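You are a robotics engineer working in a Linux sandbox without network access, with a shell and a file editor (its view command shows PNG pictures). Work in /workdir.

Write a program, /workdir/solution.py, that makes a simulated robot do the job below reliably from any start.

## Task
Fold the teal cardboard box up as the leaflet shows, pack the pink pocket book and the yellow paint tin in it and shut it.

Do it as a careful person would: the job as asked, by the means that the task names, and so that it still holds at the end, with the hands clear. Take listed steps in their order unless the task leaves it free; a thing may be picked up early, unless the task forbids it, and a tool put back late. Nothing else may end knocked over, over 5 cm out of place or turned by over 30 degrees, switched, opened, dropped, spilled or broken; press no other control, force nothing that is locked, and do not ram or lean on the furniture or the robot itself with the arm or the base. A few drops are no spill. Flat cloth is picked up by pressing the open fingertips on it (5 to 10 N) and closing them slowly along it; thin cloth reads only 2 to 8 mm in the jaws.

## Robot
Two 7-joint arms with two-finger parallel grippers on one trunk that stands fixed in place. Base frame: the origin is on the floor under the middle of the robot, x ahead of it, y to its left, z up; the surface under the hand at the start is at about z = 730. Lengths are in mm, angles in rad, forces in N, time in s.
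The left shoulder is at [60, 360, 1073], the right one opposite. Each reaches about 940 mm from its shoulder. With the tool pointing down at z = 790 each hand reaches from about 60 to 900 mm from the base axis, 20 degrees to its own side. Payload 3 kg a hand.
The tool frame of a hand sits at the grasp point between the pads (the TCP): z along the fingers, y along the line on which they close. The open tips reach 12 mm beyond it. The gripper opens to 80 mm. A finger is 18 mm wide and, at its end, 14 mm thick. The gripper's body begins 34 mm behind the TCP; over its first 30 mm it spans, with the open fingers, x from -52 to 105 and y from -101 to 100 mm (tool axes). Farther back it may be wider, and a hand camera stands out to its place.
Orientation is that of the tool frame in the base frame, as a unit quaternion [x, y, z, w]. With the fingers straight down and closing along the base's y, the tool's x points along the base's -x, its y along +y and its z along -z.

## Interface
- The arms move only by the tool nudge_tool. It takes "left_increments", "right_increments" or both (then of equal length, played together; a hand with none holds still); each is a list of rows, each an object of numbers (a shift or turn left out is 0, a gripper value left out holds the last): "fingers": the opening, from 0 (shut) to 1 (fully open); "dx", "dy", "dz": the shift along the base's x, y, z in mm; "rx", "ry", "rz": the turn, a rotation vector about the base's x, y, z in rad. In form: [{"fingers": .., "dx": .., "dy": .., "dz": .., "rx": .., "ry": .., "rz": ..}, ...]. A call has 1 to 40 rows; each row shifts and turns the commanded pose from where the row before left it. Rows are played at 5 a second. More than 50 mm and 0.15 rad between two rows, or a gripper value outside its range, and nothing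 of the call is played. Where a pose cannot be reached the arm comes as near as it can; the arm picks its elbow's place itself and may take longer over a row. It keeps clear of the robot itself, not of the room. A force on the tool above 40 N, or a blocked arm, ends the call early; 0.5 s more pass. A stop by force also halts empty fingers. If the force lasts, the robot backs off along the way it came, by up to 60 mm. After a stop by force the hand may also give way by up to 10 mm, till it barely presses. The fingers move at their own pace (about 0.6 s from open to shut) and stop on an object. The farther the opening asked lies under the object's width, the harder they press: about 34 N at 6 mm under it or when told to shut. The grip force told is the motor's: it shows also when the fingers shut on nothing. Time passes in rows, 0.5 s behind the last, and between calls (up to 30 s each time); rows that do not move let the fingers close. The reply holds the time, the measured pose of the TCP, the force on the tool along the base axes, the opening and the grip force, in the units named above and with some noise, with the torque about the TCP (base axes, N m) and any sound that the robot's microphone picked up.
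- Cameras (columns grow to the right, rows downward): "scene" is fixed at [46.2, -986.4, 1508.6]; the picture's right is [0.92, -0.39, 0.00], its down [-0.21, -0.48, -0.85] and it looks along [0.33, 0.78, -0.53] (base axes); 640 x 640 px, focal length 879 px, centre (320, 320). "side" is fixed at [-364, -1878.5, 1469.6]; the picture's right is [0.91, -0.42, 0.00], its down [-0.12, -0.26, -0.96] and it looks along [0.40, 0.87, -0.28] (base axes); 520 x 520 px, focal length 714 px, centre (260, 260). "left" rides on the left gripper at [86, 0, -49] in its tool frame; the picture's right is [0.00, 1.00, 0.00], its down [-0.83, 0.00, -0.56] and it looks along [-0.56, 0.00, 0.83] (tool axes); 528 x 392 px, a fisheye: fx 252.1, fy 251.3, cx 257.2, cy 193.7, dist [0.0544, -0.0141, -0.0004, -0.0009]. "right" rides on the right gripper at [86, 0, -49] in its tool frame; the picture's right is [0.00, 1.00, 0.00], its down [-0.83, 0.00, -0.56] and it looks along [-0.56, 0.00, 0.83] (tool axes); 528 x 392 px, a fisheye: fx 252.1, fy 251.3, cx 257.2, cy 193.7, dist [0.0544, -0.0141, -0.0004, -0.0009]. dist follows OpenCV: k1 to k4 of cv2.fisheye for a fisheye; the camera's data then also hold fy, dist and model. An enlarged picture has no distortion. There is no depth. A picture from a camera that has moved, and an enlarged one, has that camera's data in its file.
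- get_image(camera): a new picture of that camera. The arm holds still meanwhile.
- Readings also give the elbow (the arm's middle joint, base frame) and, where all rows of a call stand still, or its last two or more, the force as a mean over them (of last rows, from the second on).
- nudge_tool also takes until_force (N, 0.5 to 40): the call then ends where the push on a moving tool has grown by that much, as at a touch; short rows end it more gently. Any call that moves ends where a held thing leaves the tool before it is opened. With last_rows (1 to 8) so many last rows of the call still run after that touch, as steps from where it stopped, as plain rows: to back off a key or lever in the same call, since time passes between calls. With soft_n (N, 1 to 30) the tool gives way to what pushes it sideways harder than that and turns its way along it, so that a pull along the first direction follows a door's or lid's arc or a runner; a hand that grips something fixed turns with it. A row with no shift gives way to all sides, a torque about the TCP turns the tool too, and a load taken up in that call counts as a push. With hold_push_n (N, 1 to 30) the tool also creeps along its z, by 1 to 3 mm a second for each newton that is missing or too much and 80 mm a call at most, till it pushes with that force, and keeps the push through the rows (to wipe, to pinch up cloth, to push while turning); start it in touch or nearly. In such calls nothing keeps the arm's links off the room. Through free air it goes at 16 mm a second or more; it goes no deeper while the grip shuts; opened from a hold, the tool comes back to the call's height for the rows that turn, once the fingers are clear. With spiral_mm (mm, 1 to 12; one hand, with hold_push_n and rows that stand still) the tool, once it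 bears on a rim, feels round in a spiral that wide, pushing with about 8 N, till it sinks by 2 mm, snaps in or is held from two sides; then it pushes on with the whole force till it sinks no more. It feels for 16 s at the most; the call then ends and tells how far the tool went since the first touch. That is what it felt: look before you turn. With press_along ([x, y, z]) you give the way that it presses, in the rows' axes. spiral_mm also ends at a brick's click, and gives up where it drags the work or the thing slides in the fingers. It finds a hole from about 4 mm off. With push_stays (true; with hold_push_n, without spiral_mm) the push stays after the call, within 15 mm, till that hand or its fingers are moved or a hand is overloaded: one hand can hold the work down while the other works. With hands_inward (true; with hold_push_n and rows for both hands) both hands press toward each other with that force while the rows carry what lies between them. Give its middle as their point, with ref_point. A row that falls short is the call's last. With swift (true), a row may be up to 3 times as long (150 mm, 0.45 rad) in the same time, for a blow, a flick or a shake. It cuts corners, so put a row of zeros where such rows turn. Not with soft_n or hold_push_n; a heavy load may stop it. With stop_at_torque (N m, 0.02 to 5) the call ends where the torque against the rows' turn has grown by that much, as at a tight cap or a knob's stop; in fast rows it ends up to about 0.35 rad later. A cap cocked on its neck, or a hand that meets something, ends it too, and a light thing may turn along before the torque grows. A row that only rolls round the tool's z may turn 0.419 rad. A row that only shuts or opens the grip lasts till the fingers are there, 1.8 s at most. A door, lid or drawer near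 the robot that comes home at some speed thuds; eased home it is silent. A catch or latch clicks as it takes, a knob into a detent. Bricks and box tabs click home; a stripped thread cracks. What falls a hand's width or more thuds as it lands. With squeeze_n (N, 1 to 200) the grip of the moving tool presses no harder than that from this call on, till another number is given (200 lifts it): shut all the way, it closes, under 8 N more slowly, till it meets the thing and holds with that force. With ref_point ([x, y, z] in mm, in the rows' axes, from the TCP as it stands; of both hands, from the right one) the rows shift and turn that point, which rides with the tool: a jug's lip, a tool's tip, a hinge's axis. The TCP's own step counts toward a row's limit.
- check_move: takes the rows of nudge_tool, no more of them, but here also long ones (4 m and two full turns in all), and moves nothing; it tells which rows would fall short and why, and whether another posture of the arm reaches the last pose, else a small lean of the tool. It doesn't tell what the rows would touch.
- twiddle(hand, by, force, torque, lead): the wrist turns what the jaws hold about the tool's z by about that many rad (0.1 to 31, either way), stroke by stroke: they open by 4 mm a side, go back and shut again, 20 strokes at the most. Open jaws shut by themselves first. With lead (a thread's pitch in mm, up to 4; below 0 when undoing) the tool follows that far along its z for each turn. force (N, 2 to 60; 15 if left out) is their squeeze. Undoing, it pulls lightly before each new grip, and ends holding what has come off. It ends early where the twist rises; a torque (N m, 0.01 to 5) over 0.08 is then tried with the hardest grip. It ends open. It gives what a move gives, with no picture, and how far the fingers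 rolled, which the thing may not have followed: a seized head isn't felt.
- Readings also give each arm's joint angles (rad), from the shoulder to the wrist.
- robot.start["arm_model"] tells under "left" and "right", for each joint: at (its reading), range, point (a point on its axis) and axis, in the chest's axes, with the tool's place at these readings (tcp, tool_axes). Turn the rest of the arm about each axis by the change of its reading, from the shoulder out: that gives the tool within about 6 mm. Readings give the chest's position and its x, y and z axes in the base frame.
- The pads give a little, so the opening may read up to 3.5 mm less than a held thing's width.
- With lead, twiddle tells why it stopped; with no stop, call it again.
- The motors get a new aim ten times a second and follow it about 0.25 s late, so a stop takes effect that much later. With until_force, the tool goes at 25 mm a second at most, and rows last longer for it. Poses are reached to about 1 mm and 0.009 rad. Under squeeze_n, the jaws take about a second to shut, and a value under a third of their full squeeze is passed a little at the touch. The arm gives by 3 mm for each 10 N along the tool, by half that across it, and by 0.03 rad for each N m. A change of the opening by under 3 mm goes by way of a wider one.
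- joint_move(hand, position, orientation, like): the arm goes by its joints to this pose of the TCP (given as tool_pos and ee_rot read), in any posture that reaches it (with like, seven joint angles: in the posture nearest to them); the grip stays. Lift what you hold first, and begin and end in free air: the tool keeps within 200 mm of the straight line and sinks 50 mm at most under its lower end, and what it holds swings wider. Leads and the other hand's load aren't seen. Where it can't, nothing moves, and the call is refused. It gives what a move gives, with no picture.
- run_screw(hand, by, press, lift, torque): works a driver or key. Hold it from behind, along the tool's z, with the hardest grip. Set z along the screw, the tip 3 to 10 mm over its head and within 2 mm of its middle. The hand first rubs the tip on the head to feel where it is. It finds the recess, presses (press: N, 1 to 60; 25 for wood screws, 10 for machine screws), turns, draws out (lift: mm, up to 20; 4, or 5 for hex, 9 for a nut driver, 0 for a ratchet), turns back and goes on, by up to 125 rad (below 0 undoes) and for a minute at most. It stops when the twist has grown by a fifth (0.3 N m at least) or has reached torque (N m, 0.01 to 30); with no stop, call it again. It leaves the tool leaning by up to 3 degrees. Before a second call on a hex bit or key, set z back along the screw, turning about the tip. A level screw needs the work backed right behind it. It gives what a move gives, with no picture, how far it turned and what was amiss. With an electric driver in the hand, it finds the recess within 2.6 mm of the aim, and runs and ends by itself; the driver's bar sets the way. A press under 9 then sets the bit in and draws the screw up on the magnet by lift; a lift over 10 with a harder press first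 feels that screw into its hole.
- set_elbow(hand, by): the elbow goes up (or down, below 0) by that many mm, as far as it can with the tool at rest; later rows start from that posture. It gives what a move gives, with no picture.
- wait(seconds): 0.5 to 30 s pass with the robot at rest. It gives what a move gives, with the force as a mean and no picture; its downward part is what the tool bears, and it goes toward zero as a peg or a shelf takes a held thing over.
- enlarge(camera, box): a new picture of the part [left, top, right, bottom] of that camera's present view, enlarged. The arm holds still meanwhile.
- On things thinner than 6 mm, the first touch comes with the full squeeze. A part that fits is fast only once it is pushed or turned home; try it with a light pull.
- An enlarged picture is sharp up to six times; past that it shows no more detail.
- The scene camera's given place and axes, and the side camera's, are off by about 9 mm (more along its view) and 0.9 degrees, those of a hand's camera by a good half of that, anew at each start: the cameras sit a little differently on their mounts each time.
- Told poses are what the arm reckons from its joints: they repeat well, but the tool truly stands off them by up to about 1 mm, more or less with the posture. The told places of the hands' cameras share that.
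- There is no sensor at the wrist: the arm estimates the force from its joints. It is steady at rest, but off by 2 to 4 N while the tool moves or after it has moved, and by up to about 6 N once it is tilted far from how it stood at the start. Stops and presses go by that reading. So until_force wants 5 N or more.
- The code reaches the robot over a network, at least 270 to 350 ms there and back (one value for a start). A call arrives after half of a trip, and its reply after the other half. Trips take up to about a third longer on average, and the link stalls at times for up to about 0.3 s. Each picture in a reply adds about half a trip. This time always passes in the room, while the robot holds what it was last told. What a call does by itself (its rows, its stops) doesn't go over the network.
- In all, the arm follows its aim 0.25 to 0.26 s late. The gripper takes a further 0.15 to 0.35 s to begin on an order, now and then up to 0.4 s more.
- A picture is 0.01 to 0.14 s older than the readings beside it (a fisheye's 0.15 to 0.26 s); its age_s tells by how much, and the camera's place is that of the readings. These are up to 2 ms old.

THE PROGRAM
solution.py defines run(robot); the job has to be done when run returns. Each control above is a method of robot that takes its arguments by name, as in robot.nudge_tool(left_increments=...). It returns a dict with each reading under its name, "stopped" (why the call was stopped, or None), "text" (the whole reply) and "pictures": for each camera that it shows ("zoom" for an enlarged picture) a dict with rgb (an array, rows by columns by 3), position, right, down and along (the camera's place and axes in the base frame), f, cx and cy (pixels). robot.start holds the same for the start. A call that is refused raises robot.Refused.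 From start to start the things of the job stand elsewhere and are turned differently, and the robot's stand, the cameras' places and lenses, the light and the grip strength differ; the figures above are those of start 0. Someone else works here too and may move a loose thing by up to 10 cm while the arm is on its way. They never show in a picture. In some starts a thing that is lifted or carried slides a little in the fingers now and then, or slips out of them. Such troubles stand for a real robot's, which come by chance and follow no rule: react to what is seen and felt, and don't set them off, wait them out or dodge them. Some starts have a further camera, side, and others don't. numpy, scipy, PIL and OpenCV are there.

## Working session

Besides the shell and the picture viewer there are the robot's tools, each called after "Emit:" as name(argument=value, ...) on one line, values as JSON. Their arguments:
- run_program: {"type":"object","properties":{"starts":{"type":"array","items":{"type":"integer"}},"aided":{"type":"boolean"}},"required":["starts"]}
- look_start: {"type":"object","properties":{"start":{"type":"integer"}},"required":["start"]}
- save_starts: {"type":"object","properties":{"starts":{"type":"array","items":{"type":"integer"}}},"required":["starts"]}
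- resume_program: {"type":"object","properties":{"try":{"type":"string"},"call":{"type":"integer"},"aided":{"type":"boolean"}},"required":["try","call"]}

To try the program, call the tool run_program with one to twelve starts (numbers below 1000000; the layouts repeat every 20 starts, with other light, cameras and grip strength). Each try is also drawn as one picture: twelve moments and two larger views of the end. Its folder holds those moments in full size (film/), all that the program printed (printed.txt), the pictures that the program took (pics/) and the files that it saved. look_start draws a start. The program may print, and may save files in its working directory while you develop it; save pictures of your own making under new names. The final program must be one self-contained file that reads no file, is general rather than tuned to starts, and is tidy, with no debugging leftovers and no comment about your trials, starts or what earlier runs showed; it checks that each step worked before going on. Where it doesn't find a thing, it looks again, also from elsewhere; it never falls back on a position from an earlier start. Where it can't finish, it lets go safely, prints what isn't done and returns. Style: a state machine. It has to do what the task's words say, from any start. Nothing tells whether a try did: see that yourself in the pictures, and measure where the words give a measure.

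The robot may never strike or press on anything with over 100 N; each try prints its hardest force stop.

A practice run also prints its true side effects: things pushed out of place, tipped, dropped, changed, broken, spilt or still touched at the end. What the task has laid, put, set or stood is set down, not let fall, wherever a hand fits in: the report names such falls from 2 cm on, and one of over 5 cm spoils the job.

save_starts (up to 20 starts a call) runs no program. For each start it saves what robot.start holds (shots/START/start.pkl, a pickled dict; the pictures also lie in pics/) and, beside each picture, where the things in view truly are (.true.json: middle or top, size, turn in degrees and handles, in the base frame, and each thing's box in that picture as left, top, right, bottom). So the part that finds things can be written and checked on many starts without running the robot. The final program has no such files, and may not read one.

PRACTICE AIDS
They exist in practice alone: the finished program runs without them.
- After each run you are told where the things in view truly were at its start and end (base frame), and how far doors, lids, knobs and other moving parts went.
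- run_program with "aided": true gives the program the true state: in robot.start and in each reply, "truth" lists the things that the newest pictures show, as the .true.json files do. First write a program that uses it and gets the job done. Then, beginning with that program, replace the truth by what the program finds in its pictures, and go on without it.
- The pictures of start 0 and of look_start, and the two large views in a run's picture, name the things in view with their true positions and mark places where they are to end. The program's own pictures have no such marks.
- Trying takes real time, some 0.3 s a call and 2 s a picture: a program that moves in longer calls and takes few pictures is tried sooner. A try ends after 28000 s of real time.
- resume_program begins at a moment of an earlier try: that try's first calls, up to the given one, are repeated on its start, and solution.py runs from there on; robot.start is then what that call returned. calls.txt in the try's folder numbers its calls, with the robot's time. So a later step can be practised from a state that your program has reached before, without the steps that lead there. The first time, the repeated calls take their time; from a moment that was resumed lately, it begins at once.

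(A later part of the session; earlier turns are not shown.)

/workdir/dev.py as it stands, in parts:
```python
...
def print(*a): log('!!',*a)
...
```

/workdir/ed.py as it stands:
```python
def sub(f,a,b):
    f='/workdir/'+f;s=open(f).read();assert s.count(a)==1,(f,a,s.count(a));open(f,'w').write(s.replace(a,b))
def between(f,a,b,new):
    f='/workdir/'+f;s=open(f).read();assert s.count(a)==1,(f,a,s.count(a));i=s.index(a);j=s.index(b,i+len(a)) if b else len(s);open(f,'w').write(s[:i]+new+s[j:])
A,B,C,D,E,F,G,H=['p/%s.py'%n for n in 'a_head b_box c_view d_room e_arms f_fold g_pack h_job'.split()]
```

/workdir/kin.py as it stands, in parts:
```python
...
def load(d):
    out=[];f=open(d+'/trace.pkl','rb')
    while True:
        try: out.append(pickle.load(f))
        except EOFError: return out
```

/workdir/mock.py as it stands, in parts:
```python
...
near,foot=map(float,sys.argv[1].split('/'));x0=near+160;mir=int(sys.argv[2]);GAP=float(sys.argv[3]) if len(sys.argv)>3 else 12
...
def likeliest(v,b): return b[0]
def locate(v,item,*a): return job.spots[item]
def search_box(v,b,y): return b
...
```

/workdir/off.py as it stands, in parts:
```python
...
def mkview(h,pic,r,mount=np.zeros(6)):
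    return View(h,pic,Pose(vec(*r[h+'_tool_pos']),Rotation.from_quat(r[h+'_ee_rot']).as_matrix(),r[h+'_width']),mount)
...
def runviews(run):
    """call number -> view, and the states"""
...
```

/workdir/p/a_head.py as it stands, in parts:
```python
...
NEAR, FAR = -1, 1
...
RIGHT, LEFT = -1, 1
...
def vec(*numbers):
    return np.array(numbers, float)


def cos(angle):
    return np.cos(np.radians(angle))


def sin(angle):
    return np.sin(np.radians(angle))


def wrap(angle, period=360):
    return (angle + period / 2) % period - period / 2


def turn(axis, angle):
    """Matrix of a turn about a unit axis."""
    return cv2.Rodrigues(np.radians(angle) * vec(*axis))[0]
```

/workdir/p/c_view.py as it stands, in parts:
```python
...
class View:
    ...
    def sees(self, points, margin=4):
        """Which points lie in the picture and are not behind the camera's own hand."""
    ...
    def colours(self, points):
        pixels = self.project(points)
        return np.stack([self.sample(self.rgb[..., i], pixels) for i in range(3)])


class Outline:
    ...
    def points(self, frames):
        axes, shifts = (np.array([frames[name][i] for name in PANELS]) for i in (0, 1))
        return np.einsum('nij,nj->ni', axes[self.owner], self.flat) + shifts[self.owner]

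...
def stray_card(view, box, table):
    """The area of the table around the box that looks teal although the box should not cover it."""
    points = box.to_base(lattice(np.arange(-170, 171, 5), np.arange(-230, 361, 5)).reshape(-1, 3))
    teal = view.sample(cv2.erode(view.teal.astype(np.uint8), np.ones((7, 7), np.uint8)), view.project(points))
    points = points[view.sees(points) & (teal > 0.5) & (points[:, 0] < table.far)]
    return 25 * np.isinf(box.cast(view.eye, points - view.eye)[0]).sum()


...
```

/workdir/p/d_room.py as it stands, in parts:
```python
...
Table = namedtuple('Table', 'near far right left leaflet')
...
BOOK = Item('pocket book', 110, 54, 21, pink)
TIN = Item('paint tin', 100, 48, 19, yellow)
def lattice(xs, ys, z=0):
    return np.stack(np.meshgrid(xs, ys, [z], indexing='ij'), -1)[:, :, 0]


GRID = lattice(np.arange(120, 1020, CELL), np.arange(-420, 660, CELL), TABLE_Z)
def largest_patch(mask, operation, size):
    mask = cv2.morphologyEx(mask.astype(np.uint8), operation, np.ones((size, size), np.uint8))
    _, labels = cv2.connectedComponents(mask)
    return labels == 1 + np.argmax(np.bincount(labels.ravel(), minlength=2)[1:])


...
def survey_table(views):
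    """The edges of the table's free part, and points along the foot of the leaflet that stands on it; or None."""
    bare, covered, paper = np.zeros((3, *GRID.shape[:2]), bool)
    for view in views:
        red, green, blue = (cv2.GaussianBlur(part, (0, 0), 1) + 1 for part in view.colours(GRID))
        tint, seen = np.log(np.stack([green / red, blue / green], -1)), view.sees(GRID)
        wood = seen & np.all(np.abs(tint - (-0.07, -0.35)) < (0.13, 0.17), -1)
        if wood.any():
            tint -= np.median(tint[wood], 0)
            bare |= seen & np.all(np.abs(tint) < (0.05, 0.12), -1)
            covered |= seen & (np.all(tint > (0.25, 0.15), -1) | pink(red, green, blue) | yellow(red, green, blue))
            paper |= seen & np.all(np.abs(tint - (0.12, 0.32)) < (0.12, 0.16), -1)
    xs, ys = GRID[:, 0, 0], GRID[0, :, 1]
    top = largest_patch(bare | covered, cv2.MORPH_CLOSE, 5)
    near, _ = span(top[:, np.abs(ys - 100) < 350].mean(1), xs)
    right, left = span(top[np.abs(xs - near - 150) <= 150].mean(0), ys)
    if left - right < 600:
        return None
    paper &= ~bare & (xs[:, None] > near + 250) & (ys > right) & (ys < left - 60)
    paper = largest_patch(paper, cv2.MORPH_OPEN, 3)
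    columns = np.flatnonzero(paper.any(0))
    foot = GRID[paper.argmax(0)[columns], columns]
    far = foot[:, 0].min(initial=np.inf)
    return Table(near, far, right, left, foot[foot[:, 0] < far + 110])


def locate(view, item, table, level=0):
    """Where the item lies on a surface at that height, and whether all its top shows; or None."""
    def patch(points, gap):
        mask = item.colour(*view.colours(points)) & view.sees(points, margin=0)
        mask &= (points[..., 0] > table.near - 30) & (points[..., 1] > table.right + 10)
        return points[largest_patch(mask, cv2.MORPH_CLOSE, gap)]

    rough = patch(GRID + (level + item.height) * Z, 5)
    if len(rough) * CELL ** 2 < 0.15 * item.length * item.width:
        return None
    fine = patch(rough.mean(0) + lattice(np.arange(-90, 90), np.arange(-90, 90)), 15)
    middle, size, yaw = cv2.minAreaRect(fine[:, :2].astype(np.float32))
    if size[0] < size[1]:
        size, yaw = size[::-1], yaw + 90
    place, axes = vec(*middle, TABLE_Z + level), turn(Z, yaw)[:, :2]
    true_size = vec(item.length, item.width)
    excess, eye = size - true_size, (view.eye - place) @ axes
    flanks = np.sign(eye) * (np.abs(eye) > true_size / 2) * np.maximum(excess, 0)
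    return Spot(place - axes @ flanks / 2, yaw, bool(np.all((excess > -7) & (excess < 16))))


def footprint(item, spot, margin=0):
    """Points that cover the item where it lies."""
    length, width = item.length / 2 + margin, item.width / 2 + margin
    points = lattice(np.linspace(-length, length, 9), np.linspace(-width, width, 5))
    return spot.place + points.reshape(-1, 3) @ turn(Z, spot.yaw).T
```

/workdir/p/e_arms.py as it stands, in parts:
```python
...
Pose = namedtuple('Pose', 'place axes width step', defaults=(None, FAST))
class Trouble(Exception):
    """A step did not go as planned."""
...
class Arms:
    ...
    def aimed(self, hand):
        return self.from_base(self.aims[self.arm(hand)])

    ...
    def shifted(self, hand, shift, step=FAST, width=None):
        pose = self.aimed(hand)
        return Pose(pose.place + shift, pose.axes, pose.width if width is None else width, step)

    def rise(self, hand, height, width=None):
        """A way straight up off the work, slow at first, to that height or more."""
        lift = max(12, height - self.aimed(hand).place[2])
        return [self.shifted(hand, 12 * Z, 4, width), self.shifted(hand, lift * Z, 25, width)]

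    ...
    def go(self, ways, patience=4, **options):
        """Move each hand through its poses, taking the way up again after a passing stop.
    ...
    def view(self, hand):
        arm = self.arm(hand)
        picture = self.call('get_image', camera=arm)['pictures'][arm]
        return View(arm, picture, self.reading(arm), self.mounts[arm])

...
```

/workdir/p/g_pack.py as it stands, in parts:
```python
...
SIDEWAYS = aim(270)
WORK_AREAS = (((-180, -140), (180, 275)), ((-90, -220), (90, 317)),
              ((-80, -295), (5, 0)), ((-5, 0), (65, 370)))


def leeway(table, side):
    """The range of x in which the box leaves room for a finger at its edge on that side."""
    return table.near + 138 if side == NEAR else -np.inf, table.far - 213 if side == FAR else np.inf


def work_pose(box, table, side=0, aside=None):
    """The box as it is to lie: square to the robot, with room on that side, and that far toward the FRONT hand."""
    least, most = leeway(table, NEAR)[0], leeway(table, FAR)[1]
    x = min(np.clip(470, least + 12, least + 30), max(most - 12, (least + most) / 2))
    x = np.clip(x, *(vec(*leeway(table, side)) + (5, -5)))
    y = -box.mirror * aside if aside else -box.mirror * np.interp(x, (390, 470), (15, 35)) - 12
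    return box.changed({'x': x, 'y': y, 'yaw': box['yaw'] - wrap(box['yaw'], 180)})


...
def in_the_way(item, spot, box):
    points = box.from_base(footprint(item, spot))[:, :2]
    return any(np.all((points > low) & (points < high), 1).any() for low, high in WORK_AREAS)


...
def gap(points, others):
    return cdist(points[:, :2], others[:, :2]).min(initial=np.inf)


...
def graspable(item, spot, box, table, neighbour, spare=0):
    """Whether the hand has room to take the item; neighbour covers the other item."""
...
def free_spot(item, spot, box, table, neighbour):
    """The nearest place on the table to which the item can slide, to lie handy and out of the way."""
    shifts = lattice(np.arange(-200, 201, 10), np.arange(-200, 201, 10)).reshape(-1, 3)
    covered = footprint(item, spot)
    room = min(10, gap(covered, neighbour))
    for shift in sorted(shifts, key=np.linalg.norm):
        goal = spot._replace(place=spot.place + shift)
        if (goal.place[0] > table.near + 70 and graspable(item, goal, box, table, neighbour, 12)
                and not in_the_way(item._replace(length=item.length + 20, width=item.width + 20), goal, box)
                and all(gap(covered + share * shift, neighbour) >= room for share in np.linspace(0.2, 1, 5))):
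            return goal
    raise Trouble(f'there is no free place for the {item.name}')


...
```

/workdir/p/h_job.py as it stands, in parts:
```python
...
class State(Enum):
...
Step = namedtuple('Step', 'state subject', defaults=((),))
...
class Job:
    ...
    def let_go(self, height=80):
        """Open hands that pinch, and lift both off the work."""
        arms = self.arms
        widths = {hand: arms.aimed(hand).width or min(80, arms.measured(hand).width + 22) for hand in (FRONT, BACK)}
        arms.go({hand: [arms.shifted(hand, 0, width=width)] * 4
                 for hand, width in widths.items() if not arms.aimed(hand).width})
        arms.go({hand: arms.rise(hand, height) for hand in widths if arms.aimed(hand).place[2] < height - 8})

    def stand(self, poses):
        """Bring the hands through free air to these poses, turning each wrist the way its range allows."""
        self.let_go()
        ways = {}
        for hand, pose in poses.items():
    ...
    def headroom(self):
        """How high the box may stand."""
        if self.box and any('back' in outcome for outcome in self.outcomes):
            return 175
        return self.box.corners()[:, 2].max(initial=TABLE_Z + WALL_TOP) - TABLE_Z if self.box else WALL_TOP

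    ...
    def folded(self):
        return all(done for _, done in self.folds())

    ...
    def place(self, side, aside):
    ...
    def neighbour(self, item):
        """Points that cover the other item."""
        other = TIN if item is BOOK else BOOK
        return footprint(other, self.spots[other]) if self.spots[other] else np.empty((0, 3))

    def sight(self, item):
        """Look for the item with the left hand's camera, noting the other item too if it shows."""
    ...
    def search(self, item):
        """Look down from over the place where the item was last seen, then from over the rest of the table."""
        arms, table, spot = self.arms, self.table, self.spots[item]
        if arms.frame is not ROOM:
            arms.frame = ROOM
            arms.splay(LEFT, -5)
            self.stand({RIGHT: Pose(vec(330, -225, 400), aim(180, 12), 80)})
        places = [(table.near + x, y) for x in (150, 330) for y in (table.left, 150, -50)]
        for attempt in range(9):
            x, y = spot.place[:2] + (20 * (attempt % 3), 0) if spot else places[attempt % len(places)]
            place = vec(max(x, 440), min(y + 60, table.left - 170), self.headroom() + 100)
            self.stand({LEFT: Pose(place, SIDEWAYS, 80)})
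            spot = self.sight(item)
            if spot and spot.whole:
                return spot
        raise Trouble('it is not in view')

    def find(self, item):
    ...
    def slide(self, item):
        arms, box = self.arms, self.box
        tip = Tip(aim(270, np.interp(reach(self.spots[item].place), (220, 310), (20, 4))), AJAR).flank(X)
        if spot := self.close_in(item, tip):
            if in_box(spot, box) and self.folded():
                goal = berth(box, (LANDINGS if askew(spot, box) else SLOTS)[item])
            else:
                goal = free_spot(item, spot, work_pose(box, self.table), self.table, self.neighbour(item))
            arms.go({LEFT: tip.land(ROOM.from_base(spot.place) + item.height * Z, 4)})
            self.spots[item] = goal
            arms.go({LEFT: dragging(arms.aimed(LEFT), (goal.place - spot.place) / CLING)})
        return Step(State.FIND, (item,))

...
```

```bash
cd /workdir && cat > tmp/t6.py <<'EOF'
exec(open('/workdir/off.py').read())
import matplotlib; matplotlib.use('Agg')
EOF
python3 -c "import matplotlib" ; cat > tmp/t6.py <<'EOF'
exec(open('/workdir/off.py').read())
ims=[]
for run,n in(('073_start3',273),('073_start12',387),('073_start3',3),('073_start14',3),('073_start15',3),('073_start18',3),('073_start7',3),('071_start13',3),('071_start19',3),('071_start2',3),('070_start0',3),('070_start16',3)):
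    V,S=runviews(run);n=min(k for k in V if k>=n);v=V[n]();T=Table(*S[-1][1][1]['table'][2])
    t=v.T['yellow paint tin'];P=vec(*t['centre'][:2],t['centre'][2]+10)+lattice(np.arange(-46,46,1),np.arange(-20,20,1))@turn(Z,t['yaw']).T;c=v.colours(P).reshape(3,-1)
    W=v.colours(GRID[v.sees(GRID)&(GRID[...,0]>T.near)&(GRID[...,0]<T.far)&(GRID[...,1]<T.left)&(GRID[...,1]>T.right)]);w=(W[1]<W[0])&(W[1]>.8*W[0])&(W[2]<W[1])&(W[2]>.55*W[1]);W=W[:,w]
    print(run,n,'tin b/g',np.percentile(c[2]/c[1],[5,50,80,95]),'g/r',np.percentile(c[1]/c[0],[5,50,95]),'g',np.percentile(c[1],[5,50,95]).round(),'g-b',np.percentile(c[1]-c[2],[5,20,50]).round(),'| wood b/g',np.percentile(W[2]/W[1],[1,50]),'g/r %.2f'%np.median(W[1]/W[0]),'g',np.percentile(W[1],[50,99]).round(),'g-b',np.percentile(W[1]-W[2],[50,99]).round())
    if n>10: ims.append(v.picture['rgb'])
Image.fromarray(np.hstack(ims)).save('/workdir/tmp/a.png')
EOF
python3 tmp/t6.py
```

```text
073_start3 274 tin b/g [0.27 0.39 0.66 1.07] g/r [0.65 0.93 1.28] g [ 47.  92. 150.] g-b [-6. 36. 52.] | wood b/g [0.65 0.8 ] g/r 0.95 g [165. 193.] g-b [33. 39.]
073_start12 388 tin b/g [0.33 0.52 0.69 1.01] g/r [0.72 0.95 1.24] g [ 55. 120. 159.] g-b [-1. 32. 53.] | wood b/g [0.66 0.78] g/r 0.96 g [139. 164.] g-b [30. 36.]
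073_start3 3 tin b/g [0.31 0.37 0.47 0.86] g/r [0.72 0.92 1.15] g [103. 170. 193.] g-b [ 20.  77. 107.] | wood b/g [0.68 0.79] g/r 0.94 g [151. 182.] g-b [31. 37.]
073_start14 3 tin b/g [0.32 0.37 0.49 0.88] g/r [0.75 0.95 1.18] g [ 82. 132. 151.] g-b [12. 58. 82.] | wood b/g [0.7 0.8] g/r 0.97 g [117. 151.] g-b [22. 28.]
073_start15 3 tin b/g [0.3  0.37 0.76 1.05] g/r [0.94 0.97 1.23] g [ 31. 153. 180.] g-b [ -2.  18. 100.] | wood b/g [0.71 0.81] g/r 0.98 g [150. 180.] g-b [27. 33.]
073_start18 3 tin b/g [0.33 0.37 0.46 0.82] g/r [0.8  0.99 1.2 ] g [123. 181. 208.] g-b [ 26.  84. 115.] | wood b/g [0.61 0.75] g/r 1.00 g [146. 193.] g-b [36. 58.]
073_start7 3 tin b/g [0.29 0.34 0.43 0.8 ] g/r [0.72 0.9  1.11] g [122. 192. 212.] g-b [ 30.  97. 124.] | wood b/g [0.66 0.74] g/r 0.92 g [169. 205.] g-b [43. 50.]
071_start13 3 tin b/g [0.34 0.58 1.04 1.06] g/r [0.9  0.96 1.12] g [ 42. 159. 196.] g-b [-8. -3. 64.] | wood b/g [0.72 0.8 ] g/r 0.95 g [182. 210.] g-b [36. 42.]
071_start19 3 tin b/g [0.17 0.26 0.36 0.76] g/r [0.64 0.86 1.16] g [39. 72. 90.] g-b [14. 42. 52.] | wood b/g [0.64 0.74] g/r 0.87 g [139. 170.] g-b [35. 42.]
071_start2 3 tin b/g [0.24 0.3  0.36 0.81] g/r [0.7  0.9  1.13] g [ 72. 114. 170.] g-b [20. 62. 78.] | wood b/g [0.65 0.73] g/r 0.92 g [129. 161.] g-b [34. 41.]Traceback (most recent call last):
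  File "<string>", line 1, in <module>
    import matplotlib
ModuleNotFoundError: No module named 'matplotlib'
Traceback (most recent call last):
  File "/workdir/tmp/t6.py", line 4, in <module>
    V,S=runviews(run);n=min(k for k in V if k>=n);v=V[n]();T=Table(*S[-1][1][1]['table'][2])
                                                             ~~~~~^^^^^^^^^^^^^^^^^^^^^^^^^^
TypeError: Table.__new__() missing 1 required positional argument: 'leaflet'
```

View /workdir/tmp/a.png

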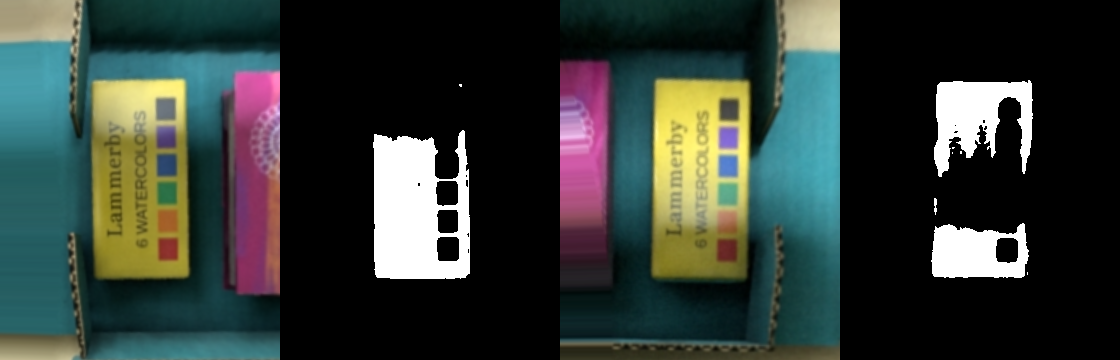

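```bash
cd /workdir && cat > tmp/e2.py <<'EOF'
from ed import *
between(D,'def locate(','    rough = patch','''def measure(view, item, table, level, glare):
    """The item's spot, by its colour once that share of the white is taken out; or None."""
    def patch(points, gap):
        colours = view.colours(points)
        mask = item.colour(*colours - glare * colours.min(0)) & view.sees(points, margin=0)
        mask &= (points[..., 0] > table.near - 30) & (points[..., 1] > table.right + 10)
        return points[largest_patch(mask, cv2.MORPH_CLOSE, gap)]

''')
sub(D,'def footprint(','''def locate(view, item, table, level=0):
    """Where the item lies on a surface at that height, and whether all its top shows; or None."""
    spot = measure(view, item, table, level, 0)
    for glare in 0.25, 0.45, 0.6:
        if spot and not spot.whole:
            paler = measure(view, item, table, level, glare)
            spot = paler if paler and paler.whole else spot
    return spot


def footprint(''')
EOF
PYTHONPATH=. python3 tmp/e2.py; cat > tmp/t6.py <<'EOF'
exec(open('/workdir/off.py').read())
for run in '073_start3 073_start12 073_start14 073_start15 073_start18 073_start7 071_start13 071_start19 071_start2 071_start14'.split():
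    V,S=runviews(run);T=Table(*S[-1][1][1]['table'][2]);o=[];last=None
    for (a,s),(b,_) in zip(S,S[1:]):
        if s[0][2][0][1] not in('FIND','CARRY','SLIDE'): continue
        item=BOOK if 'book' in s[0][2][1][0][1] else TIN
        ns=[n for n in V if a<n<=b][:1]
        for n in ns:
            v=V[n]();t=v.T[('pink ' if item is BOOK else 'yellow ')+item.name];lev=3*(t['centre'][2]>741.2)
            r=[]
            for g in(0,.25,.45,.6):
                p=measure(v,item,T,lev,g);r.append('-' if not p else '~' if not p.whole else '%.0f/%.0f'%(np.linalg.norm(p.place[:2]-t['centre'][:2]),abs(wrap(p.yaw-t['yaw'],180))))
            if r!=last: o.append('%s%d%s %s'%(item.name[-3],n,'i'*(lev>0),' '.join(r)))
            last=r
    print(run,' | '.join(o))
EOF
python3 tmp/t6.py
```

```text
073_start3 o239 1/0 1/0 1/0 1/0 | o259i 0/0 0/0 0/0 0/0 | t261 1/0 1/1 1/1 ~ | t263 0/0 0/0 1/0 ~ | t272i ~ 0/1 1/1 0/1 | t296i ~ 1/1 0/0 0/1 | t319i ~ 0/1 0/0 0/1 | t342i ~ 1/1 1/1 1/1 | t365i ~ 1/1 0/0 1/0 | t388i ~ 1/1 0/0 0/0 | t411i ~ 1/1 1/1 0/0 | t434i ~ 1/1 1/1 0/1 | t457i ~ 1/1 0/0 0/0 | t480i ~ 0/1 1/0 1/0 | t503i ~ 1/0 0/0 0/0 | t526i ~ 1/1 0/0 0/0 | t549i ~ 0/1 0/1 0/0 | t572i ~ 1/1 0/1 0/0 | t595i ~ 1/1 1/0 0/0 | t618i ~ 1/1 0/1 1/0 | t641i ~ 0/1 0/0 0/0 | t664i ~ 1/0 0/0 1/1 | t687i ~ 1/1 1/0 1/0 | t710i ~ 1/1 1/0 1/1 | t733i ~ 1/1 0/0 1/1 | t756i ~ 1/0 1/1 0/1 | t779i ~ 1/1 0/0 1/1 | t802i ~ 1/0 1/1 1/1
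073_start12 o16 1/0 1/0 1/0 1/0 | o18 0/0 0/0 0/0 0/0 | o23 1/0 1/0 1/0 1/0 | o360 1/2 0/1 1/1 0/1 | o362 2/0 2/0 2/0 2/0 | o373i 1/1 1/1 1/0 1/0 | t375 1/0 2/1 ~ ~ | t377 1/0 1/0 ~ ~ | t386i ~ 2/1 1/0 1/0 | t410i ~ 1/0 1/0 1/0 | t479i 1/1 1/1 1/1 1/0
073_start14 o16 2/1 2/0 2/0 2/0 | o18 1/0 1/0 1/0 1/0 | o24 0/0 1/0 1/0 1/0
073_start15 
073_start18 
073_start7 o229 1/0 1/0 1/0 1/0 | o231 1/0 1/0 1/0 0/0 | o238 1/0 1/0 1/0 1/0 | o245 1/1 1/1 1/1 1/1 | o252 2/0 2/0 2/0 2/0 | o254 2/0 1/1 1/0 1/1 | o265i 1/0 1/0 0/0 0/0 | t267 2/0 2/0 ~ ~ | t269 1/0 1/1 ~ ~ | t278i ~ 1/0 1/1 ~
071_start13 o275 2/1 1/1 1/1 1/0 | o277 4/1 4/1 4/1 3/1 | o288 1/0 2/0 1/0 2/0 | o290 3/0 3/0 3/0 3/0 | o301i 1/0 1/1 1/0 1/0 | t303 3/0 2/0 1/0 ~ | t305 2/0 2/0 1/0 ~ | t310 2/0 1/0 1/1 ~ | t312 2/0 1/0 4/2 ~ | t321i 1/1 1/0 1/0 1/0
071_start19 t16 1/0 0/0 4/0 ~ | t18 2/1 2/1 5/1 ~ | t25 1/1 1/0 2/1 ~ | o264 3/0 2/0 2/0 2/0 | o266 2/0 2/0 2/0 2/1 | o277i 2/1 1/0 1/0 1/0 | t279 1/0 1/1 7/3 ~ | t281 1/1 0/1 2/0 ~ | t290i 1/1 1/0 4/2 4/2
071_start2 t16 ~ 2/0 ~ ~ | t22 1/1 0/1 ~ ~ | t27 5/1 3/1 ~ ~
071_start14 o17 2/1 2/1 2/0 2/0 | o19 0/0 0/0 0/0 0/0 | o32 2/0 3/0 3/0 3/0 | o34 0/0 0/0 0/0 0/0 | o46 3/1 3/1 3/1 3/0 | o48 1/0 1/0 1/0 0/0 | o60 2/0 2/0 2/0 2/0 | o62 0/0 0/0 0/0 0/0 | o74 2/0 2/0 2/0 3/0 | o76 1/0 1/0 1/0 0/0 | o88 2/0 2/0 2/0 2/0
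```

```bash
cd /workdir && grep -n "glare" p/d_room.py && grep -n "def recurl_front" -A3 p/f_fold.py && ls runs | tail -3
```

```text
90:def measure(view, item, table, level, glare):
94:        mask = item.colour(*colours - glare * colours.min(0)) & view.sees(points, margin=0)
115:    for glare in 0.25, 0.45, 0.6:
117:            paler = measure(view, item, table, level, glare)
132:def recurl_front(arms, wall, start):
133-    """Stand up a front wall that is curled already with the outer finger, and lead it on with the inner one."""
134-    def astride(y, z, width, roll, step=FAST):
135-        return pad(y + width * cos(roll), z + width * sin(roll), width, -roll, step=step)
074_start15
075_start15
076_start15
```

```bash
cd /workdir && cat > tmp/t7.py <<'EOF'
exec(open('/workdir/off.py').read())
ims=[]
for run in sys.argv[1:]:
    V,S=runviews(run);vs=[V[n]() for n in sorted(V)[:4]];T=survey_table(vs);print(run,T[:4])
    row=[]
    for v in vs[:2]:
        im=np.moveaxis(v.colours(GRID),0,-1)*v.sees(GRID)[...,None];im=np.clip(im*1.2,0,255).astype('u1').copy()
        for x in(T.near,T.far): im[int((x-120)/3),::3]=(255,0,0)
        for y in(T.left,T.right): im[::3,min(359,int((y+420)/3))]=(255,0,0)
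        row.append(im[::-1,::-1])
    ims.append(np.hstack(row))
Image.fromarray(np.vstack([np.hstack(ims[i:i+2]) for i in range(0,len(ims),2)])).save('/workdir/tmp/a.png')
EOF
python3 tmp/t7.py 073_start14 073_start7 073_start3 073_start12
```

```text
073_start14 (np.float64(189.0), np.float64(516.0), np.float64(-309.0), np.float64(540.0))
073_start7 (np.float64(240.0), np.float64(624.0), np.float64(-315.0), np.float64(537.0))
073_start3 (np.float64(240.0), np.float64(633.0), np.float64(-309.0), np.float64(546.0))
073_start12 (np.float64(240.0), np.float64(558.0), np.float64(-312.0), np.float64(537.0))
```

View /workdir/tmp/a.png

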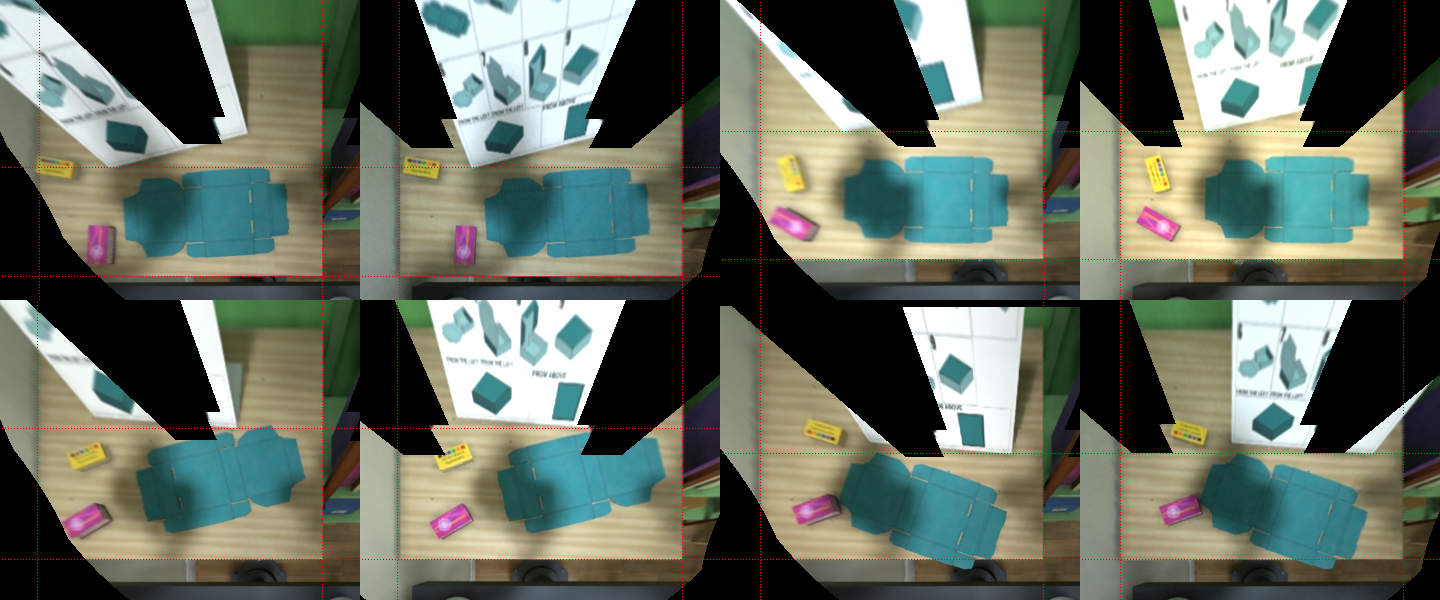

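```bash
cd /workdir && cat ml.py mock.py | cut -c1-260; ls runs | cut -c1-3 | uniq -c | awk '$1>5'; python3 - <<'EOF'
import json,glob
for s in range(20):
    for f in glob.glob('/workdir/shots/%d/pics/*scene.true.json'%s)[:1]:
        T=json.load(open(f));T=T if isinstance(T,list) else T.get('things',T)
        print(s,[(t['name'],t.get('centre'),t.get('yaw'),t.get('size')) for t in T if 'teal' not in t['name'] and 'pink' not in t['name'] and 'yellow' not in t['name']])
    break
EOF
```

```text
import sys,os,re,subprocess
from concurrent.futures import ThreadPoolExecutor as T
NF={0:(237,600),1:(290,675),2:(380,750),3:(270,636),4:(380,750),5:(360,730),6:(260,624),7:(245,660),8:(320,700),9:(400,780),10:(265,624),11:(320,680),12:(240,572),13:(426,801),14:(222,561),15:(300,700),16:(333,687),17:(420,790),18:(235,600),19:(420,800)}
def f(s):
    t=subprocess.run(['python3','/workdir/mock.py','%d/%d'%NF[s],'1',os.environ.get('GAP','10')],env={**os.environ,'LAY':str(s),'WALL':os.environ.get('WALL','520'),'OMP_NUM_THREADS':'1'},capture_output=True,text=True);o=[]
    for l in (t.stdout+t.stderr).split('\n'):
        if 'Error' in l or 'Not done' in l or 'File' in l or 'Could' in l: o.append(l)
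        m=re.match(r'([A-Z]+) \[(.*?)\] (.*)',l)
        if m:
            g=[int(x) for x in re.findall(r' (-?\d+) \w+/',m[3])]
            o.append(m[1][:4]+''.join('-+'[x[0]!='-'] for x in m[2].split(', ') if x in('1','-1'))+(':%d'%min(g) if g else '')+''.join(re.findall(r'Y\d+\S*',l)).lower()+('U' if re.search("'(left|right)'|bad",l) else ''))
    return '%d %s'%(s,' '.join(o))
for r in T(2).map(f,list(map(int,sys.argv[1:])) or range(20)): print(r[:300])
"""dry run of the job with ideal perception: Python errors, reach and arm gaps. mock.py x0 mirror [gap]"""
import sys,os,pickle,glob,numpy as np
sys.path.insert(0,'/workdir')
import kin,clear
from scipy.spatial.transform import Rotation as Rot
for f in sorted(glob.glob('/workdir/p/*.py')): exec(compile(open(f).read(),f,'exec'))
near,foot=map(float,sys.argv[1].split('/'));x0=near+160;mir=int(sys.argv[2]);GAP=float(sys.argv[3]) if len(sys.argv)>3 else 12
st=pickle.load(open('/workdir/shots/16/start.pkl','rb'))
WALL=float(os.environ.get('WALL',545))
class R:
    class Refused(Exception): pass
    def __init__(s): s.start=st;s.s={k:v for k,v in st.items() if k!='pictures'};s.s.update(text='',stopped=None);s.t=0;s.n=0;s.out=[]
    def nudge_tool(s,**k):
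        n=max(len(k.get(h+'_increments',[])) for h in('left','right'));best=(999,);s.n+=1;bad=set()
        for i in range(n):
            for h in('left','right'):
                if h+'_increments' not in k: continue
                w=k[h+'_increments'][i];d=[w[a] for a in('dx','dy','dz')];r=[w[a] for a in('rx','ry','rz')]
                assert np.linalg.norm(d)<50 and np.linalg.norm(r)<.15
                s.s[h+'_tool_pos']=np.array(s.s[h+'_tool_pos'])+d
                Q=Rot.from_rotvec(r)*Rot.from_quat(s.s[h+'_ee_rot']);s.s[h+'_ee_rot']=Q.as_quat()
                s.s[h+'_width']=80*w['fingers'] or s.shut
                s.s[h+'_joint angles'],e=kin.ik(h,s.s[h+'_joint angles'],s.s[h+'_tool_pos'],Q.as_matrix())
                if e>1e-3:
                    q=s.s[h+'_joint angles'];s.s[h+'_joint angles'],e=kin.ik(h,q,s.s[h+'_tool_pos'],Q.as_matrix(),W=1.*(np.minimum(q-kin.LO,kin.HI-q)>1e-3))
                if e>2e-3: bad.add(h)
                if h=='left' and (i%3==2 or i==n-1) and clear.cloud(h,s.s[h+'_joint angles'],80)[0][:,1::2].sum(1).max()>WALL: bad.add('elbow');s.ymax=max(getattr(s,'ymax',0),clear.cloud(h,s.s[h+'_joint angles'],80)[0][:,1::2].sum(1).max())
            if i%2 or i==n-1:
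                c,nn=clear.cloud('right',s.s['right_joint angles'],80);dd=np.hypot(np.maximum(0,near+205-c[:,0]),np.maximum(0,c[:,1]+340))-c[:,3]
                if dd.min()<12: s.shelf=min(getattr(s,'shelf',0) or (99,),(dd.min(),nn[dd.argmin()],s.n))
            if i%3==2 or i==n-1: best=min(best,clear.gap(s.s['left_joint angles'],s.s['left_width'],s.s['right_joint angles'],s.s['right_width'])+(i+1,n))
        if bad: s.out.append('c%d %s unreachable'%(s.n,bad))
        if best[0]<GAP and not {best[1],best[2]}<={'body','block'}: s.out.append('c%d %.0f %s/%s @%d/%d'%(s.n,*best))
        s.t+=.9+.2*n
        return dict(s.s)
    def joint_move(s,hand,position,orientation,like):
        h=hand;s.s[h+'_tool_pos']=np.array(position);s.s[h+'_ee_rot']=orientation;s.t+=2
        s.s[h+'_joint angles'],e=kin.ik(h,like,position,Rot.from_quat(orientation).as_matrix())
        if e>2e-3 or np.abs(s.s[h+'_joint angles']-like).max()>.2: s.out.append('JM %s bad'%h)
        g=clear.gap(s.s['left_joint angles'],s.s['left_width'],s.s['right_joint angles'],s.s['right_width'])
        if g[0]<max(GAP,12) and GAP>-99: s.out.append('JM %s %.0f %s/%s'%(h,*g))
        if os.environ.get('V'): s.out.append('%s%s'%(h[0],np.round(like,1)))
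        return dict(s.s)
    def wait(s,seconds): s.t+=seconds;return dict(s.s)
r=R();r.prev='';job=Job(r);r.shut=3
job.box=Box({'x':x0+30,'y':0,'yaw':20 if mir>0 else 160});job.table=Table(near,foot,-310,542,np.array([[foot,y,730] for y in range(-150,200,10)]))
job.spots={BOOK:Spot(vec(x0-20,465,730),-47,True),TIN:Spot(vec(x0+110,350,730),100,True)}
Arms.view=lambda s,h:None
def fit_box(views,box,*a,**k): return box,1
def stray_card(*a): return 0
def likeliest(v,b): return b[0]
def locate(v,item,*a): return job.spots[item]
def search_box(v,b,y): return b
_p=Crease.pick;Crease.pick=lambda s,**k:_p(s,**k) or True
if os.environ.get('LAY'):
    import json;T={}
    for f in glob.glob('/workdir/shots/%s/pics/*.true.json'%os.environ['LAY']):
        d=json.load(open(f));T.update({t['name']:t for t in (d if isinstance(d,list) else d.get('things',d))})
    job.spots={i:Spot(vec(*T[n]['centre'][:2],730),T[n]['yaw'],True) for i,n in((BOOK,'pink pocket book'),(TIN,'yellow paint tin'))}
    b=T['teal cardboard box'];job.box=Box({'x':b['centre'][0],'y':b['centre'][1],'yaw':b['yaw']})
if os.environ.get('NOPACK'):
    job.packed={BOOK,TIN};job.spots={i:berth(job.box,SLOTS[i]) for i in job.packed};in_the_way=lambda *a:False;in_box=lambda *a:True
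def wrapped(state):
    f=getattr(job,state.name.lower())
    def g(*a):
        r.n=0;r.out=[];r.shut=a[0].width if state.name=='CARRY' else 3
        if state.name=='LATCH': job.arms.clicks=2
        o=f(*a)
        if getattr(r,'ymax',0): r.out.append('Y%.0f'%r.ymax);r.ymax=0
        if getattr(r,'shelf',0): r.out.append('Y0[%.0f,%s,c%d]'%r.shelf);r.shelf=0
        nm='I'+r.prev if state.name=='INSPECT' else state.name;r.prev=state.name
        if r.out: print(nm,[getattr(x,'name',x) for x in a],'; '.join(r.out))
        return o
    setattr(job,state.name.lower(),g)
for state in State:
    if state is not State.DONE: wrapped(state)
job.run();print('%.0f s'%r.t,sum(job.attempts.values()),'steps')
     12 064
      6 073
0 [('box leaflet', [696.0, 101.0, 863.0], -89.0, [420.0, 193.0, 265.0])]
```

```bash
cd /workdir && cat > tmp/t8.py <<'EOF'
exec(open('/workdir/off.py').read())
L={}
for s in range(20):
    T={}
    for f in glob.glob('/workdir/shots/%d/pics/*.true.json'%s):
        d=json.load(open(f));T.update({t['name']:t for t in (d if isinstance(d,list) else d.get('things',d))})
    l=T['box leaflet'];b=T['teal cardboard box'];o=''
    for run in sorted(glob.glob('/workdir/runs/0[67]*_start%d'%s))[::-1]:
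        try:
            V,S=runviews(run.split('/')[-1]);ns=sorted(V)[:4]
            if ns[0]>4: continue
            t=survey_table([V[n]() for n in ns]);F=t.leaflet
            n=vec(-sin(l['yaw']),cos(l['yaw']));d=(F[:,:2]-l['centre'][:2])@n
            o='near %.0f far %.0f mid %.0f  foot y %.0f..%.0f  d %.0f/%.0f L%.0f R%.0f'%(t.near,t.far,F[np.abs(F[:,1])<170,0].min(),F[:,1].min(),F[:,1].max(),d.min(),np.median(d),t.left,t.right);L[s]=tuple(t);break
        except Exception as e: pass
    print(s,'leaflet',l['centre'][:2],l['yaw'],'box',b['centre'][:2],b['yaw'],o)
pickle.dump(L,open('/workdir/tmp/tables.pkl','wb'))
EOF
python3 tmp/t8.py; ls runs | grep -E '^06[2-5]'
```

```text
0 leaflet [696.0, 101.0] -89.0 box [433.0, -8.0] -170.0 near 240 far 600 mid 600  foot y -111..333  d -97/-94 L537 R-312
062_start16
063_start16
064_start0
064_start1
064_start10
064_start11
064_start2
064_start3
064_start4
064_start5
064_start6
064_start7
064_start8
064_start9
065_start16Traceback (most recent call last):
  File "/workdir/tmp/t8.py", line 7, in <module>
    l=T['box leaflet'];b=T['teal cardboard box'];o=''
      ~^^^^^^^^^^^^^^^
KeyError: 'box leaflet'
```

```bash
cd /workdir && ls runs/064_start1 runs/064_start1/pics | tr '\n' ' '; cat runs/064_start1/calls.txt | cut -c1-120; grep -l 064 tmp/*.py | head; grep -h -A8 064 $(grep -l 064 tmp/*.py | head -1) | cut -c1-250
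```

```text
runs/064_start1: calls.txt film film.png log.txt pics printed.txt solution.py trace.pkl  runs/064_start1/pics: 000_left.json 000_left.png 000_right.json 000_right.png 000_scene.json 000_scene.png 000_side.json 000_side.png 002_left.json 002_left.png 003_right.json 003_right.png 1 2.9 s nudge_tool
2 3.2 s get_image
3 3.7 s get_image
```

```bash
cd /workdir && cat > tmp/t8.py <<'EOF'
exec(open('/workdir/off.py').read())
L={}
def v64(s):
    d='/workdir/runs/064_start%d'%s;r=kin.load(d)[0][2];o=[]
    for f,h in(('002_left','left'),('003_right','right')):
        p={k:np.array(v) if isinstance(v,list) else v for k,v in json.load(open(d+'/pics/'+f+'.json')).items()};p['rgb']=np.array(Image.open(d+'/pics/'+f+'.png').convert('RGB'));o.append(mkview(h,p,r))
    return o
for s in range(20):
    T={}
    for f in glob.glob('/workdir/shots/%d/pics/*.true.json'%s):
        d=json.load(open(f));T.update({t['name']:t for t in (d if isinstance(d,list) else d.get('things',d))})
    l=T.get('box leaflet');b=T['teal cardboard box'];o='';vs=None
    for run in sorted(glob.glob('/workdir/runs/07[013]*_start%d'%s))[::-1][:1]:
        V,S=runviews(run.split('/')[-1]);vs=[V[n]() for n in sorted(V)[:4]]
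    if not vs and s<12: vs=v64(s)
    if vs:
        t=survey_table(vs);F=t.leaflet
        o='near %.0f far %.0f mid %.0f  foot y %.0f..%.0f L%.0f R%.0f'%(t.near,t.far,F[np.abs(F[:,1])<170,0].min(),F[:,1].min(),F[:,1].max(),t.left,t.right);L[s]=tuple(t)
    print(s,l and (l['centre'][:2],l['yaw']),'box',b['centre'][:2],b['yaw'],o,[T[k]['centre'][:2]+[T[k]['yaw']] for k in('pink pocket book','yellow paint tin')])
pickle.dump(L,open('/workdir/tmp/tables.pkl','wb'))
EOF
python3 tmp/t8.py | sed 's/\.0//g'
```

```text
0 ([696, 101], -89) box [433, -8] -170 near 240 far 600 mid 600  foot y -111..333 L537 R-312 [[385, 450, -47], [508, 322, 170]]
1 None box [443, -55] 10 near 288 far 717 mid 717  foot y 36..408 L540 R-312 [[558, 314, -97], [429, 437, -118]]
2 None box [547, 40] 147 near 336 far 732 mid 732  foot y -162..270 L540 R-312 [[461, 437, 124], [500, 274, 35]]
3 ([742, 148], -94) box [469, 57] -166 near 240 far 633 mid 633  foot y -57..387 L546 R-309 [[351, 377, 121], [537, 371, 111]]
4 None box [544, -13] 39 near 330 far 684 mid 711  foot y 54..351 L531 R-312 [[524, 367, -94], [712, 424, 138]]
5 None box [523, -18] 24 near 288 far 699 mid 699  foot y 21..456 L540 R-309 [[474, 348, -152], [503, 467, -58]]
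6 ([724, 101], -90) box [429, -12] 5 near 192 far 621 mid 621  foot y -153..408 L537 R-297 [[390, 406, 140], [521, 395, -83]]
7 None box [417, -25] -1 near 240 far 624 mid 648  foot y -126..309 L537 R-315 [[344, 416, -120], [488, 416, 17]]
8 None box [478, -91] -5 near 333 far 672 mid 672  foot y -207..-24 L537 R-300 [[467, 407, -69], [599, 356, 105]]Traceback (most recent call last):
  File "/workdir/tmp/t8.py", line 15, in <module>
    if not vs and s<12: vs=v64(s)
                           ~~~^^^
  File "/workdir/tmp/t8.py", line 6, in v64
    p={k:np.array(v) if isinstance(v,list) else v for k,v in json.load(open(d+'/pics/'+f+'.json')).items()};p['rgb']=np.array(Image.open(d+'/pics/'+f+'.png').convert('RGB'));o.append(mkview(h,p,r))
                                                                       ~~~~^^^^^^^^^^^^^^^^^^^^^^
FileNotFoundError: [Errno 2] No such file or directory: '/workdir/runs/064_start9/pics/002_left.json'
```

```bash
cd /workdir && grep -n -m1 'would meet' runs/073_start14/log.txt | cut -c1-20; n=$(grep -n -m1 'would meet' runs/073_start14/log.txt | cut -d: -f1); sed -n "$((n-4)),$((n+16))p" runs/073_start14/log.txt | cut -c1-230
```

```text
200:  172 f[-42 -58 
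  167 JM left [0. 0.1 0.4 2.5 -0.1 0.6 -1.1] dq 0.01 t392 |
  168 f[-121 -106 74] e[-0.2 0.2 -0.2] F[1 -1 0] w6 b[-85 41 76] e[0.4 0.2 0.2] F[0 1 1] w32 |
    fit 3 share 0.54 moved 4.2 (0.1s)
  171 b[-83 40 29] e[-0.2 0. -0.7] F[1 0 0] w3 | z=1
  172 f[-42 -58 41] e[8.6 45.2 -33. ] F[-1 -3 0] w6 | y=-28 eNf=141 ## right hand out of reach, approached as far as the arm can: row 18 (row 18: the arm would meet the other arm; short by 5.0 mm and 0.0 rad)
  173 f[-42 -58 41] e[8.8 45.2 -32.7] F[-1 -1 1] w6 b[-83 40 30] e[0.1 -0.6 0.4] F[0 1 1] w3 | eNf=142 ## right hand out of reach, approached as far as the arm can: row 3 (row 3: the arm would meet the other arm; short by 7.0 mm a
  174 f[-42 -57 41] e[8.8 46.5 -32.8] F[0 -2 0] w6 b[-83 40 30] e[0. -0.1 0.2] F[0 0 0] w3 | y=-29 ## right hand out of reach, approached as far as the arm can: row 2 (row 2: the arm would meet the other arm; short by 4.0 mm and 0
!! Could not fold an ear in: a pose is out of reach. Looking again.
== 174 t=408 INSPECT 
  175 b[227 10 30] e[-0.1 0. 0. ] F[1 0 0] w25 | x=303 y=-14 ya=-3 sN=85 eNf=105
  176 f[271 -87 67] e[-0.2 -0.3 -13.1] F[-1 1 1] w6 b[228 10 47] e[0. 0.4 -32.7] F[1 0 -1] w25 | y=-8 sN=84 eNf=80 ## left hand out of reach, approached as far as the arm can: row 4 (row 4: the arm would meet the other arm; short 
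  177 f[271 -86 67] e[-0.2 -0.2 -13.1] F[-1 0 1] w6 b[227 10 53] e[-0.1 0.3 -26.8] F[0 1 0] w25 | ## left hand out of reach, approached as far as the arm can: row 2 (row 2: the arm would meet the other arm; short by 3.0 mm and 0.0
!! Could not see how far the box is folded: a pose is out of reach. Looking again.
== 177 t=414 SURVEY 
  178 f[271 -86 80] e[0.1 0.2 0. ] F[1 -1 -1] w6 b[228 10 64] e[0.2 0.1 -16.2] F[0 0 0] w25 | x=304 ## left hand out of reach, approached as far as the arm can: row 4 (row 4: the arm would meet the other arm; short by 15.0 mm and 
  179 f[271 -86 80] e[0. 0.2 -0.1] F[1 -1 0] w6 b[228 10 64] e[0.2 0. -16.2] F[0 -1 0] w25 | ## left hand out of reach, approached as far as the arm can: row 1 (row 1: the arm would meet the other arm; short by 4.0 mm and 0.0 rad)
!! Could not find the box: a pose is out of reach. Looking again.
== 179 t=416 INSPECT 
  180 b[228 10 64] e[0. 0.1 -16.2] F[0 -1 0] w25 | ## left hand out of reach, approached as far as the arm can: row 1 (row 1: the arm would meet the other arm; short by 4.0 mm and 0.0 rad)
  181 f[271 -86 80] e[0. 0. 0.] F[2 -1 0] w6 b[228 10 64] e[0. 0.1 -16.2] F[0 -1 0] w25 | ## left hand out of reach, approached as far as the arm can: row 1 (row 1: the arm would meet the other arm; short by 4.0 mm and 0.0 rad)
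!! Could not see how far the box is folded: a pose is out of reach. Looking again.
```

```bash
cd /workdir && cat > tmp/e3.py <<'EOF'
from ed import *
sub(D,"for glare in 0.25, 0.45, 0.6:","for glare in 0.25, 0.45:")
sub(D,"""    far = foot[:, 0].min(initial=np.inf)
    return Table(near, far, right, left, foot[foot[:, 0] < far + 110])""",
"""    far = np.min(foot[:, 0] + np.maximum(0, np.abs(foot[:, 1]) - 170) / 4, initial=np.inf)
    return Table(near, far, right, left, foot[foot[:, 0] < far + 100])""")
sub(C,"""    points = points[view.sees(points) & (teal > 0.5) & (points[:, 0] < table.far)]""",
"""    before_leaflet = points[:, 0] < table.leaflet[:, 0].min(initial=np.inf)
    points = points[view.sees(points) & (teal > 0.5) & before_leaflet]""")
between(G,'def leeway','def work_pose','''def leeway(table, side):
    """The range of x in which the box leaves room for a finger at its edge on that side, or else for both arms."""
    return {NEAR: (table.near + 138, np.inf), FAR: (-np.inf, table.far - 213)}.get(side, (328, np.inf))


''')
sub(G,"""WORK_AREAS = (((-180, -140), (180, 275)), ((-90, -220), (90, 317)),
              ((-80, -295), (5, 0)), ((-5, 0), (65, 370)))""",
"""FOLDING_ROOM = (((-180, -140), (180, 275)), ((-90, -220), (90, 317)),
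                ((-80, -295), (5, 0)), ((-5, 0), (65, 370)))
PACKING_ROOM = (((-115, -100), (150, 310)),)""")
sub(G,"""    return any(np.all((points > low) & (points < high), 1).any() for low, high in WORK_AREAS)""",
"""    room = PACKING_ROOM if box['flap'] > 60 else FOLDING_ROOM
    return any(np.all((points > low) & (points < high), 1).any() for low, high in room)""")
between(G,'    room = min(10, gap(covered, neighbour))','    raise Trouble(f\'there is no free','''    for spare in 12, 4:
        room = min(spare - 2, gap(covered, neighbour))
        padded = item._replace(length=item.length + 2 * spare, width=item.width + 2 * spare)
        for shift in sorted(shifts, key=np.linalg.norm):
            goal = spot._replace(place=spot.place + shift)
            if (goal.place[0] > table.near + 58 + spare and graspable(item, goal, box, table, neighbour, spare)
                    and not in_the_way(padded, goal, box)
                    and all(gap(covered + share * shift, neighbour) >= room for share in np.linspace(0.2, 1, 5))):
                return goal
''')
sub(H,"""                goal = free_spot(item, spot, work_pose(box, self.table), self.table, self.neighbour(item))""",
"""                box = box if self.folded() else work_pose(box, self.table)
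                goal = free_spot(item, spot, box, self.table, self.neighbour(item))""")
sub(H,"""        arms.go({hand: arms.rise(hand, height) for hand in widths if arms.aimed(hand).place[2] < height - 8})
""","""        try:
            arms.go({hand: arms.rise(hand, height) for hand in widths if arms.aimed(hand).place[2] < height - 8})
        except Trouble:
            arms.go({hand: [arms.shifted(hand, (0, 30 * hand, 10), 4)] for hand in widths})
            raise
""")
sub(H,'"""Open hands that pinch, and lift both off the work."""','"""Open hands that pinch, and lift both off the work; if they are hindered, part them."""')
sub(H,"""            x, y = spot.place[:2] + (20 * (attempt % 3), 0) if spot else places[attempt % len(places)]
            place = vec(max(x, 440), min(y + 60, table.left - 170), self.headroom() + 100)
            self.stand({LEFT: Pose(place, SIDEWAYS, 80)})""",
"""            x, y = spot.place[:2] if spot else places[attempt % len(places)]
            place = vec(max(x, 440), min(y + 60, table.left - 170), self.headroom() + 100)
            self.stand({LEFT: Pose(place + attempt % 3 * vec(35, -10, 15), SIDEWAYS, 80)})""")
sub(H,"""        spot = self.sight(item)
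        stayed = spot and spot.whole and np.linalg.norm(spot.place - before.place) < 12
""","""        spot = self.sight(item)
        if spot and not spot.whole and self.attempts[Step(State.FIND, (item,))] > 3:
            spot = before if gap(spot.place[None], footprint(item, before, -12)) < 8 else None
        stayed = spot and spot.whole and np.linalg.norm(spot.place - before.place) < 12
""")
EOF
PYTHONPATH=. python3 tmp/e3.py; sed -i 's/^NF=.*/NF={0:(240,600),1:(288,700),2:(336,732),3:(240,633),4:(330,711),5:(288,699),6:(192,621),7:(240,648),8:(333,672),9:(384,780),10:(240,624),11:(288,680),12:(240,558),13:(426,801),14:(189,556),15:(300,700),16:(333,687),17:(420,790),18:(235,600),19:(420,800)}/' ml.py; python3 ml.py
```

```text
0 SIDE-y0[6,fore,c3] ISIDy0[6,fore,c1] SIDE+y0[4,fore,c1]
1 SHUTy0[12,fore,c2]
2 
3 PLAC-y0[1,fore,c2] SIDE+y0[1,fore,c1] ISIDy0[11,fore,c1] SIDE-y0[-8,fore,c3] ISIDy0[-8,fore,c1] SIDE+y0[-9,fore,c1] ISIDy0[2,fore,c1] SHUTy0[-1,cam,c5]
4 
5 SHUTy0[12,fore,c2]
6 ROLLy0[3,fore,c7] IROLy0[-10,fore,c2] WING-y0[7,elbow,c2] IWINy0[9,elbow,c1] WING+y0[-17,elbow,c3] IWINy0[11,elbow,c1] SHUTy0[-24,fore,c2]
7 SHUTy0[-2,fore,c2]
8 
9 
10 CARRy521 SHUTy0[3,fore,c2]
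11 
12 EAR--:1 PLAC-:8
13 SLIDy520
14 EAR--:-5 ROLLy0[4,fore,c4] PLAC-:6 IPLAU WING+y0[-12,elbow,c3] SHUTy0[-9,fore,c2]
15 SHUTy0[-1,cam,c5]
16 
17 
18 SLIDy521 SHUTy0[9,fore,c2]
19 
```

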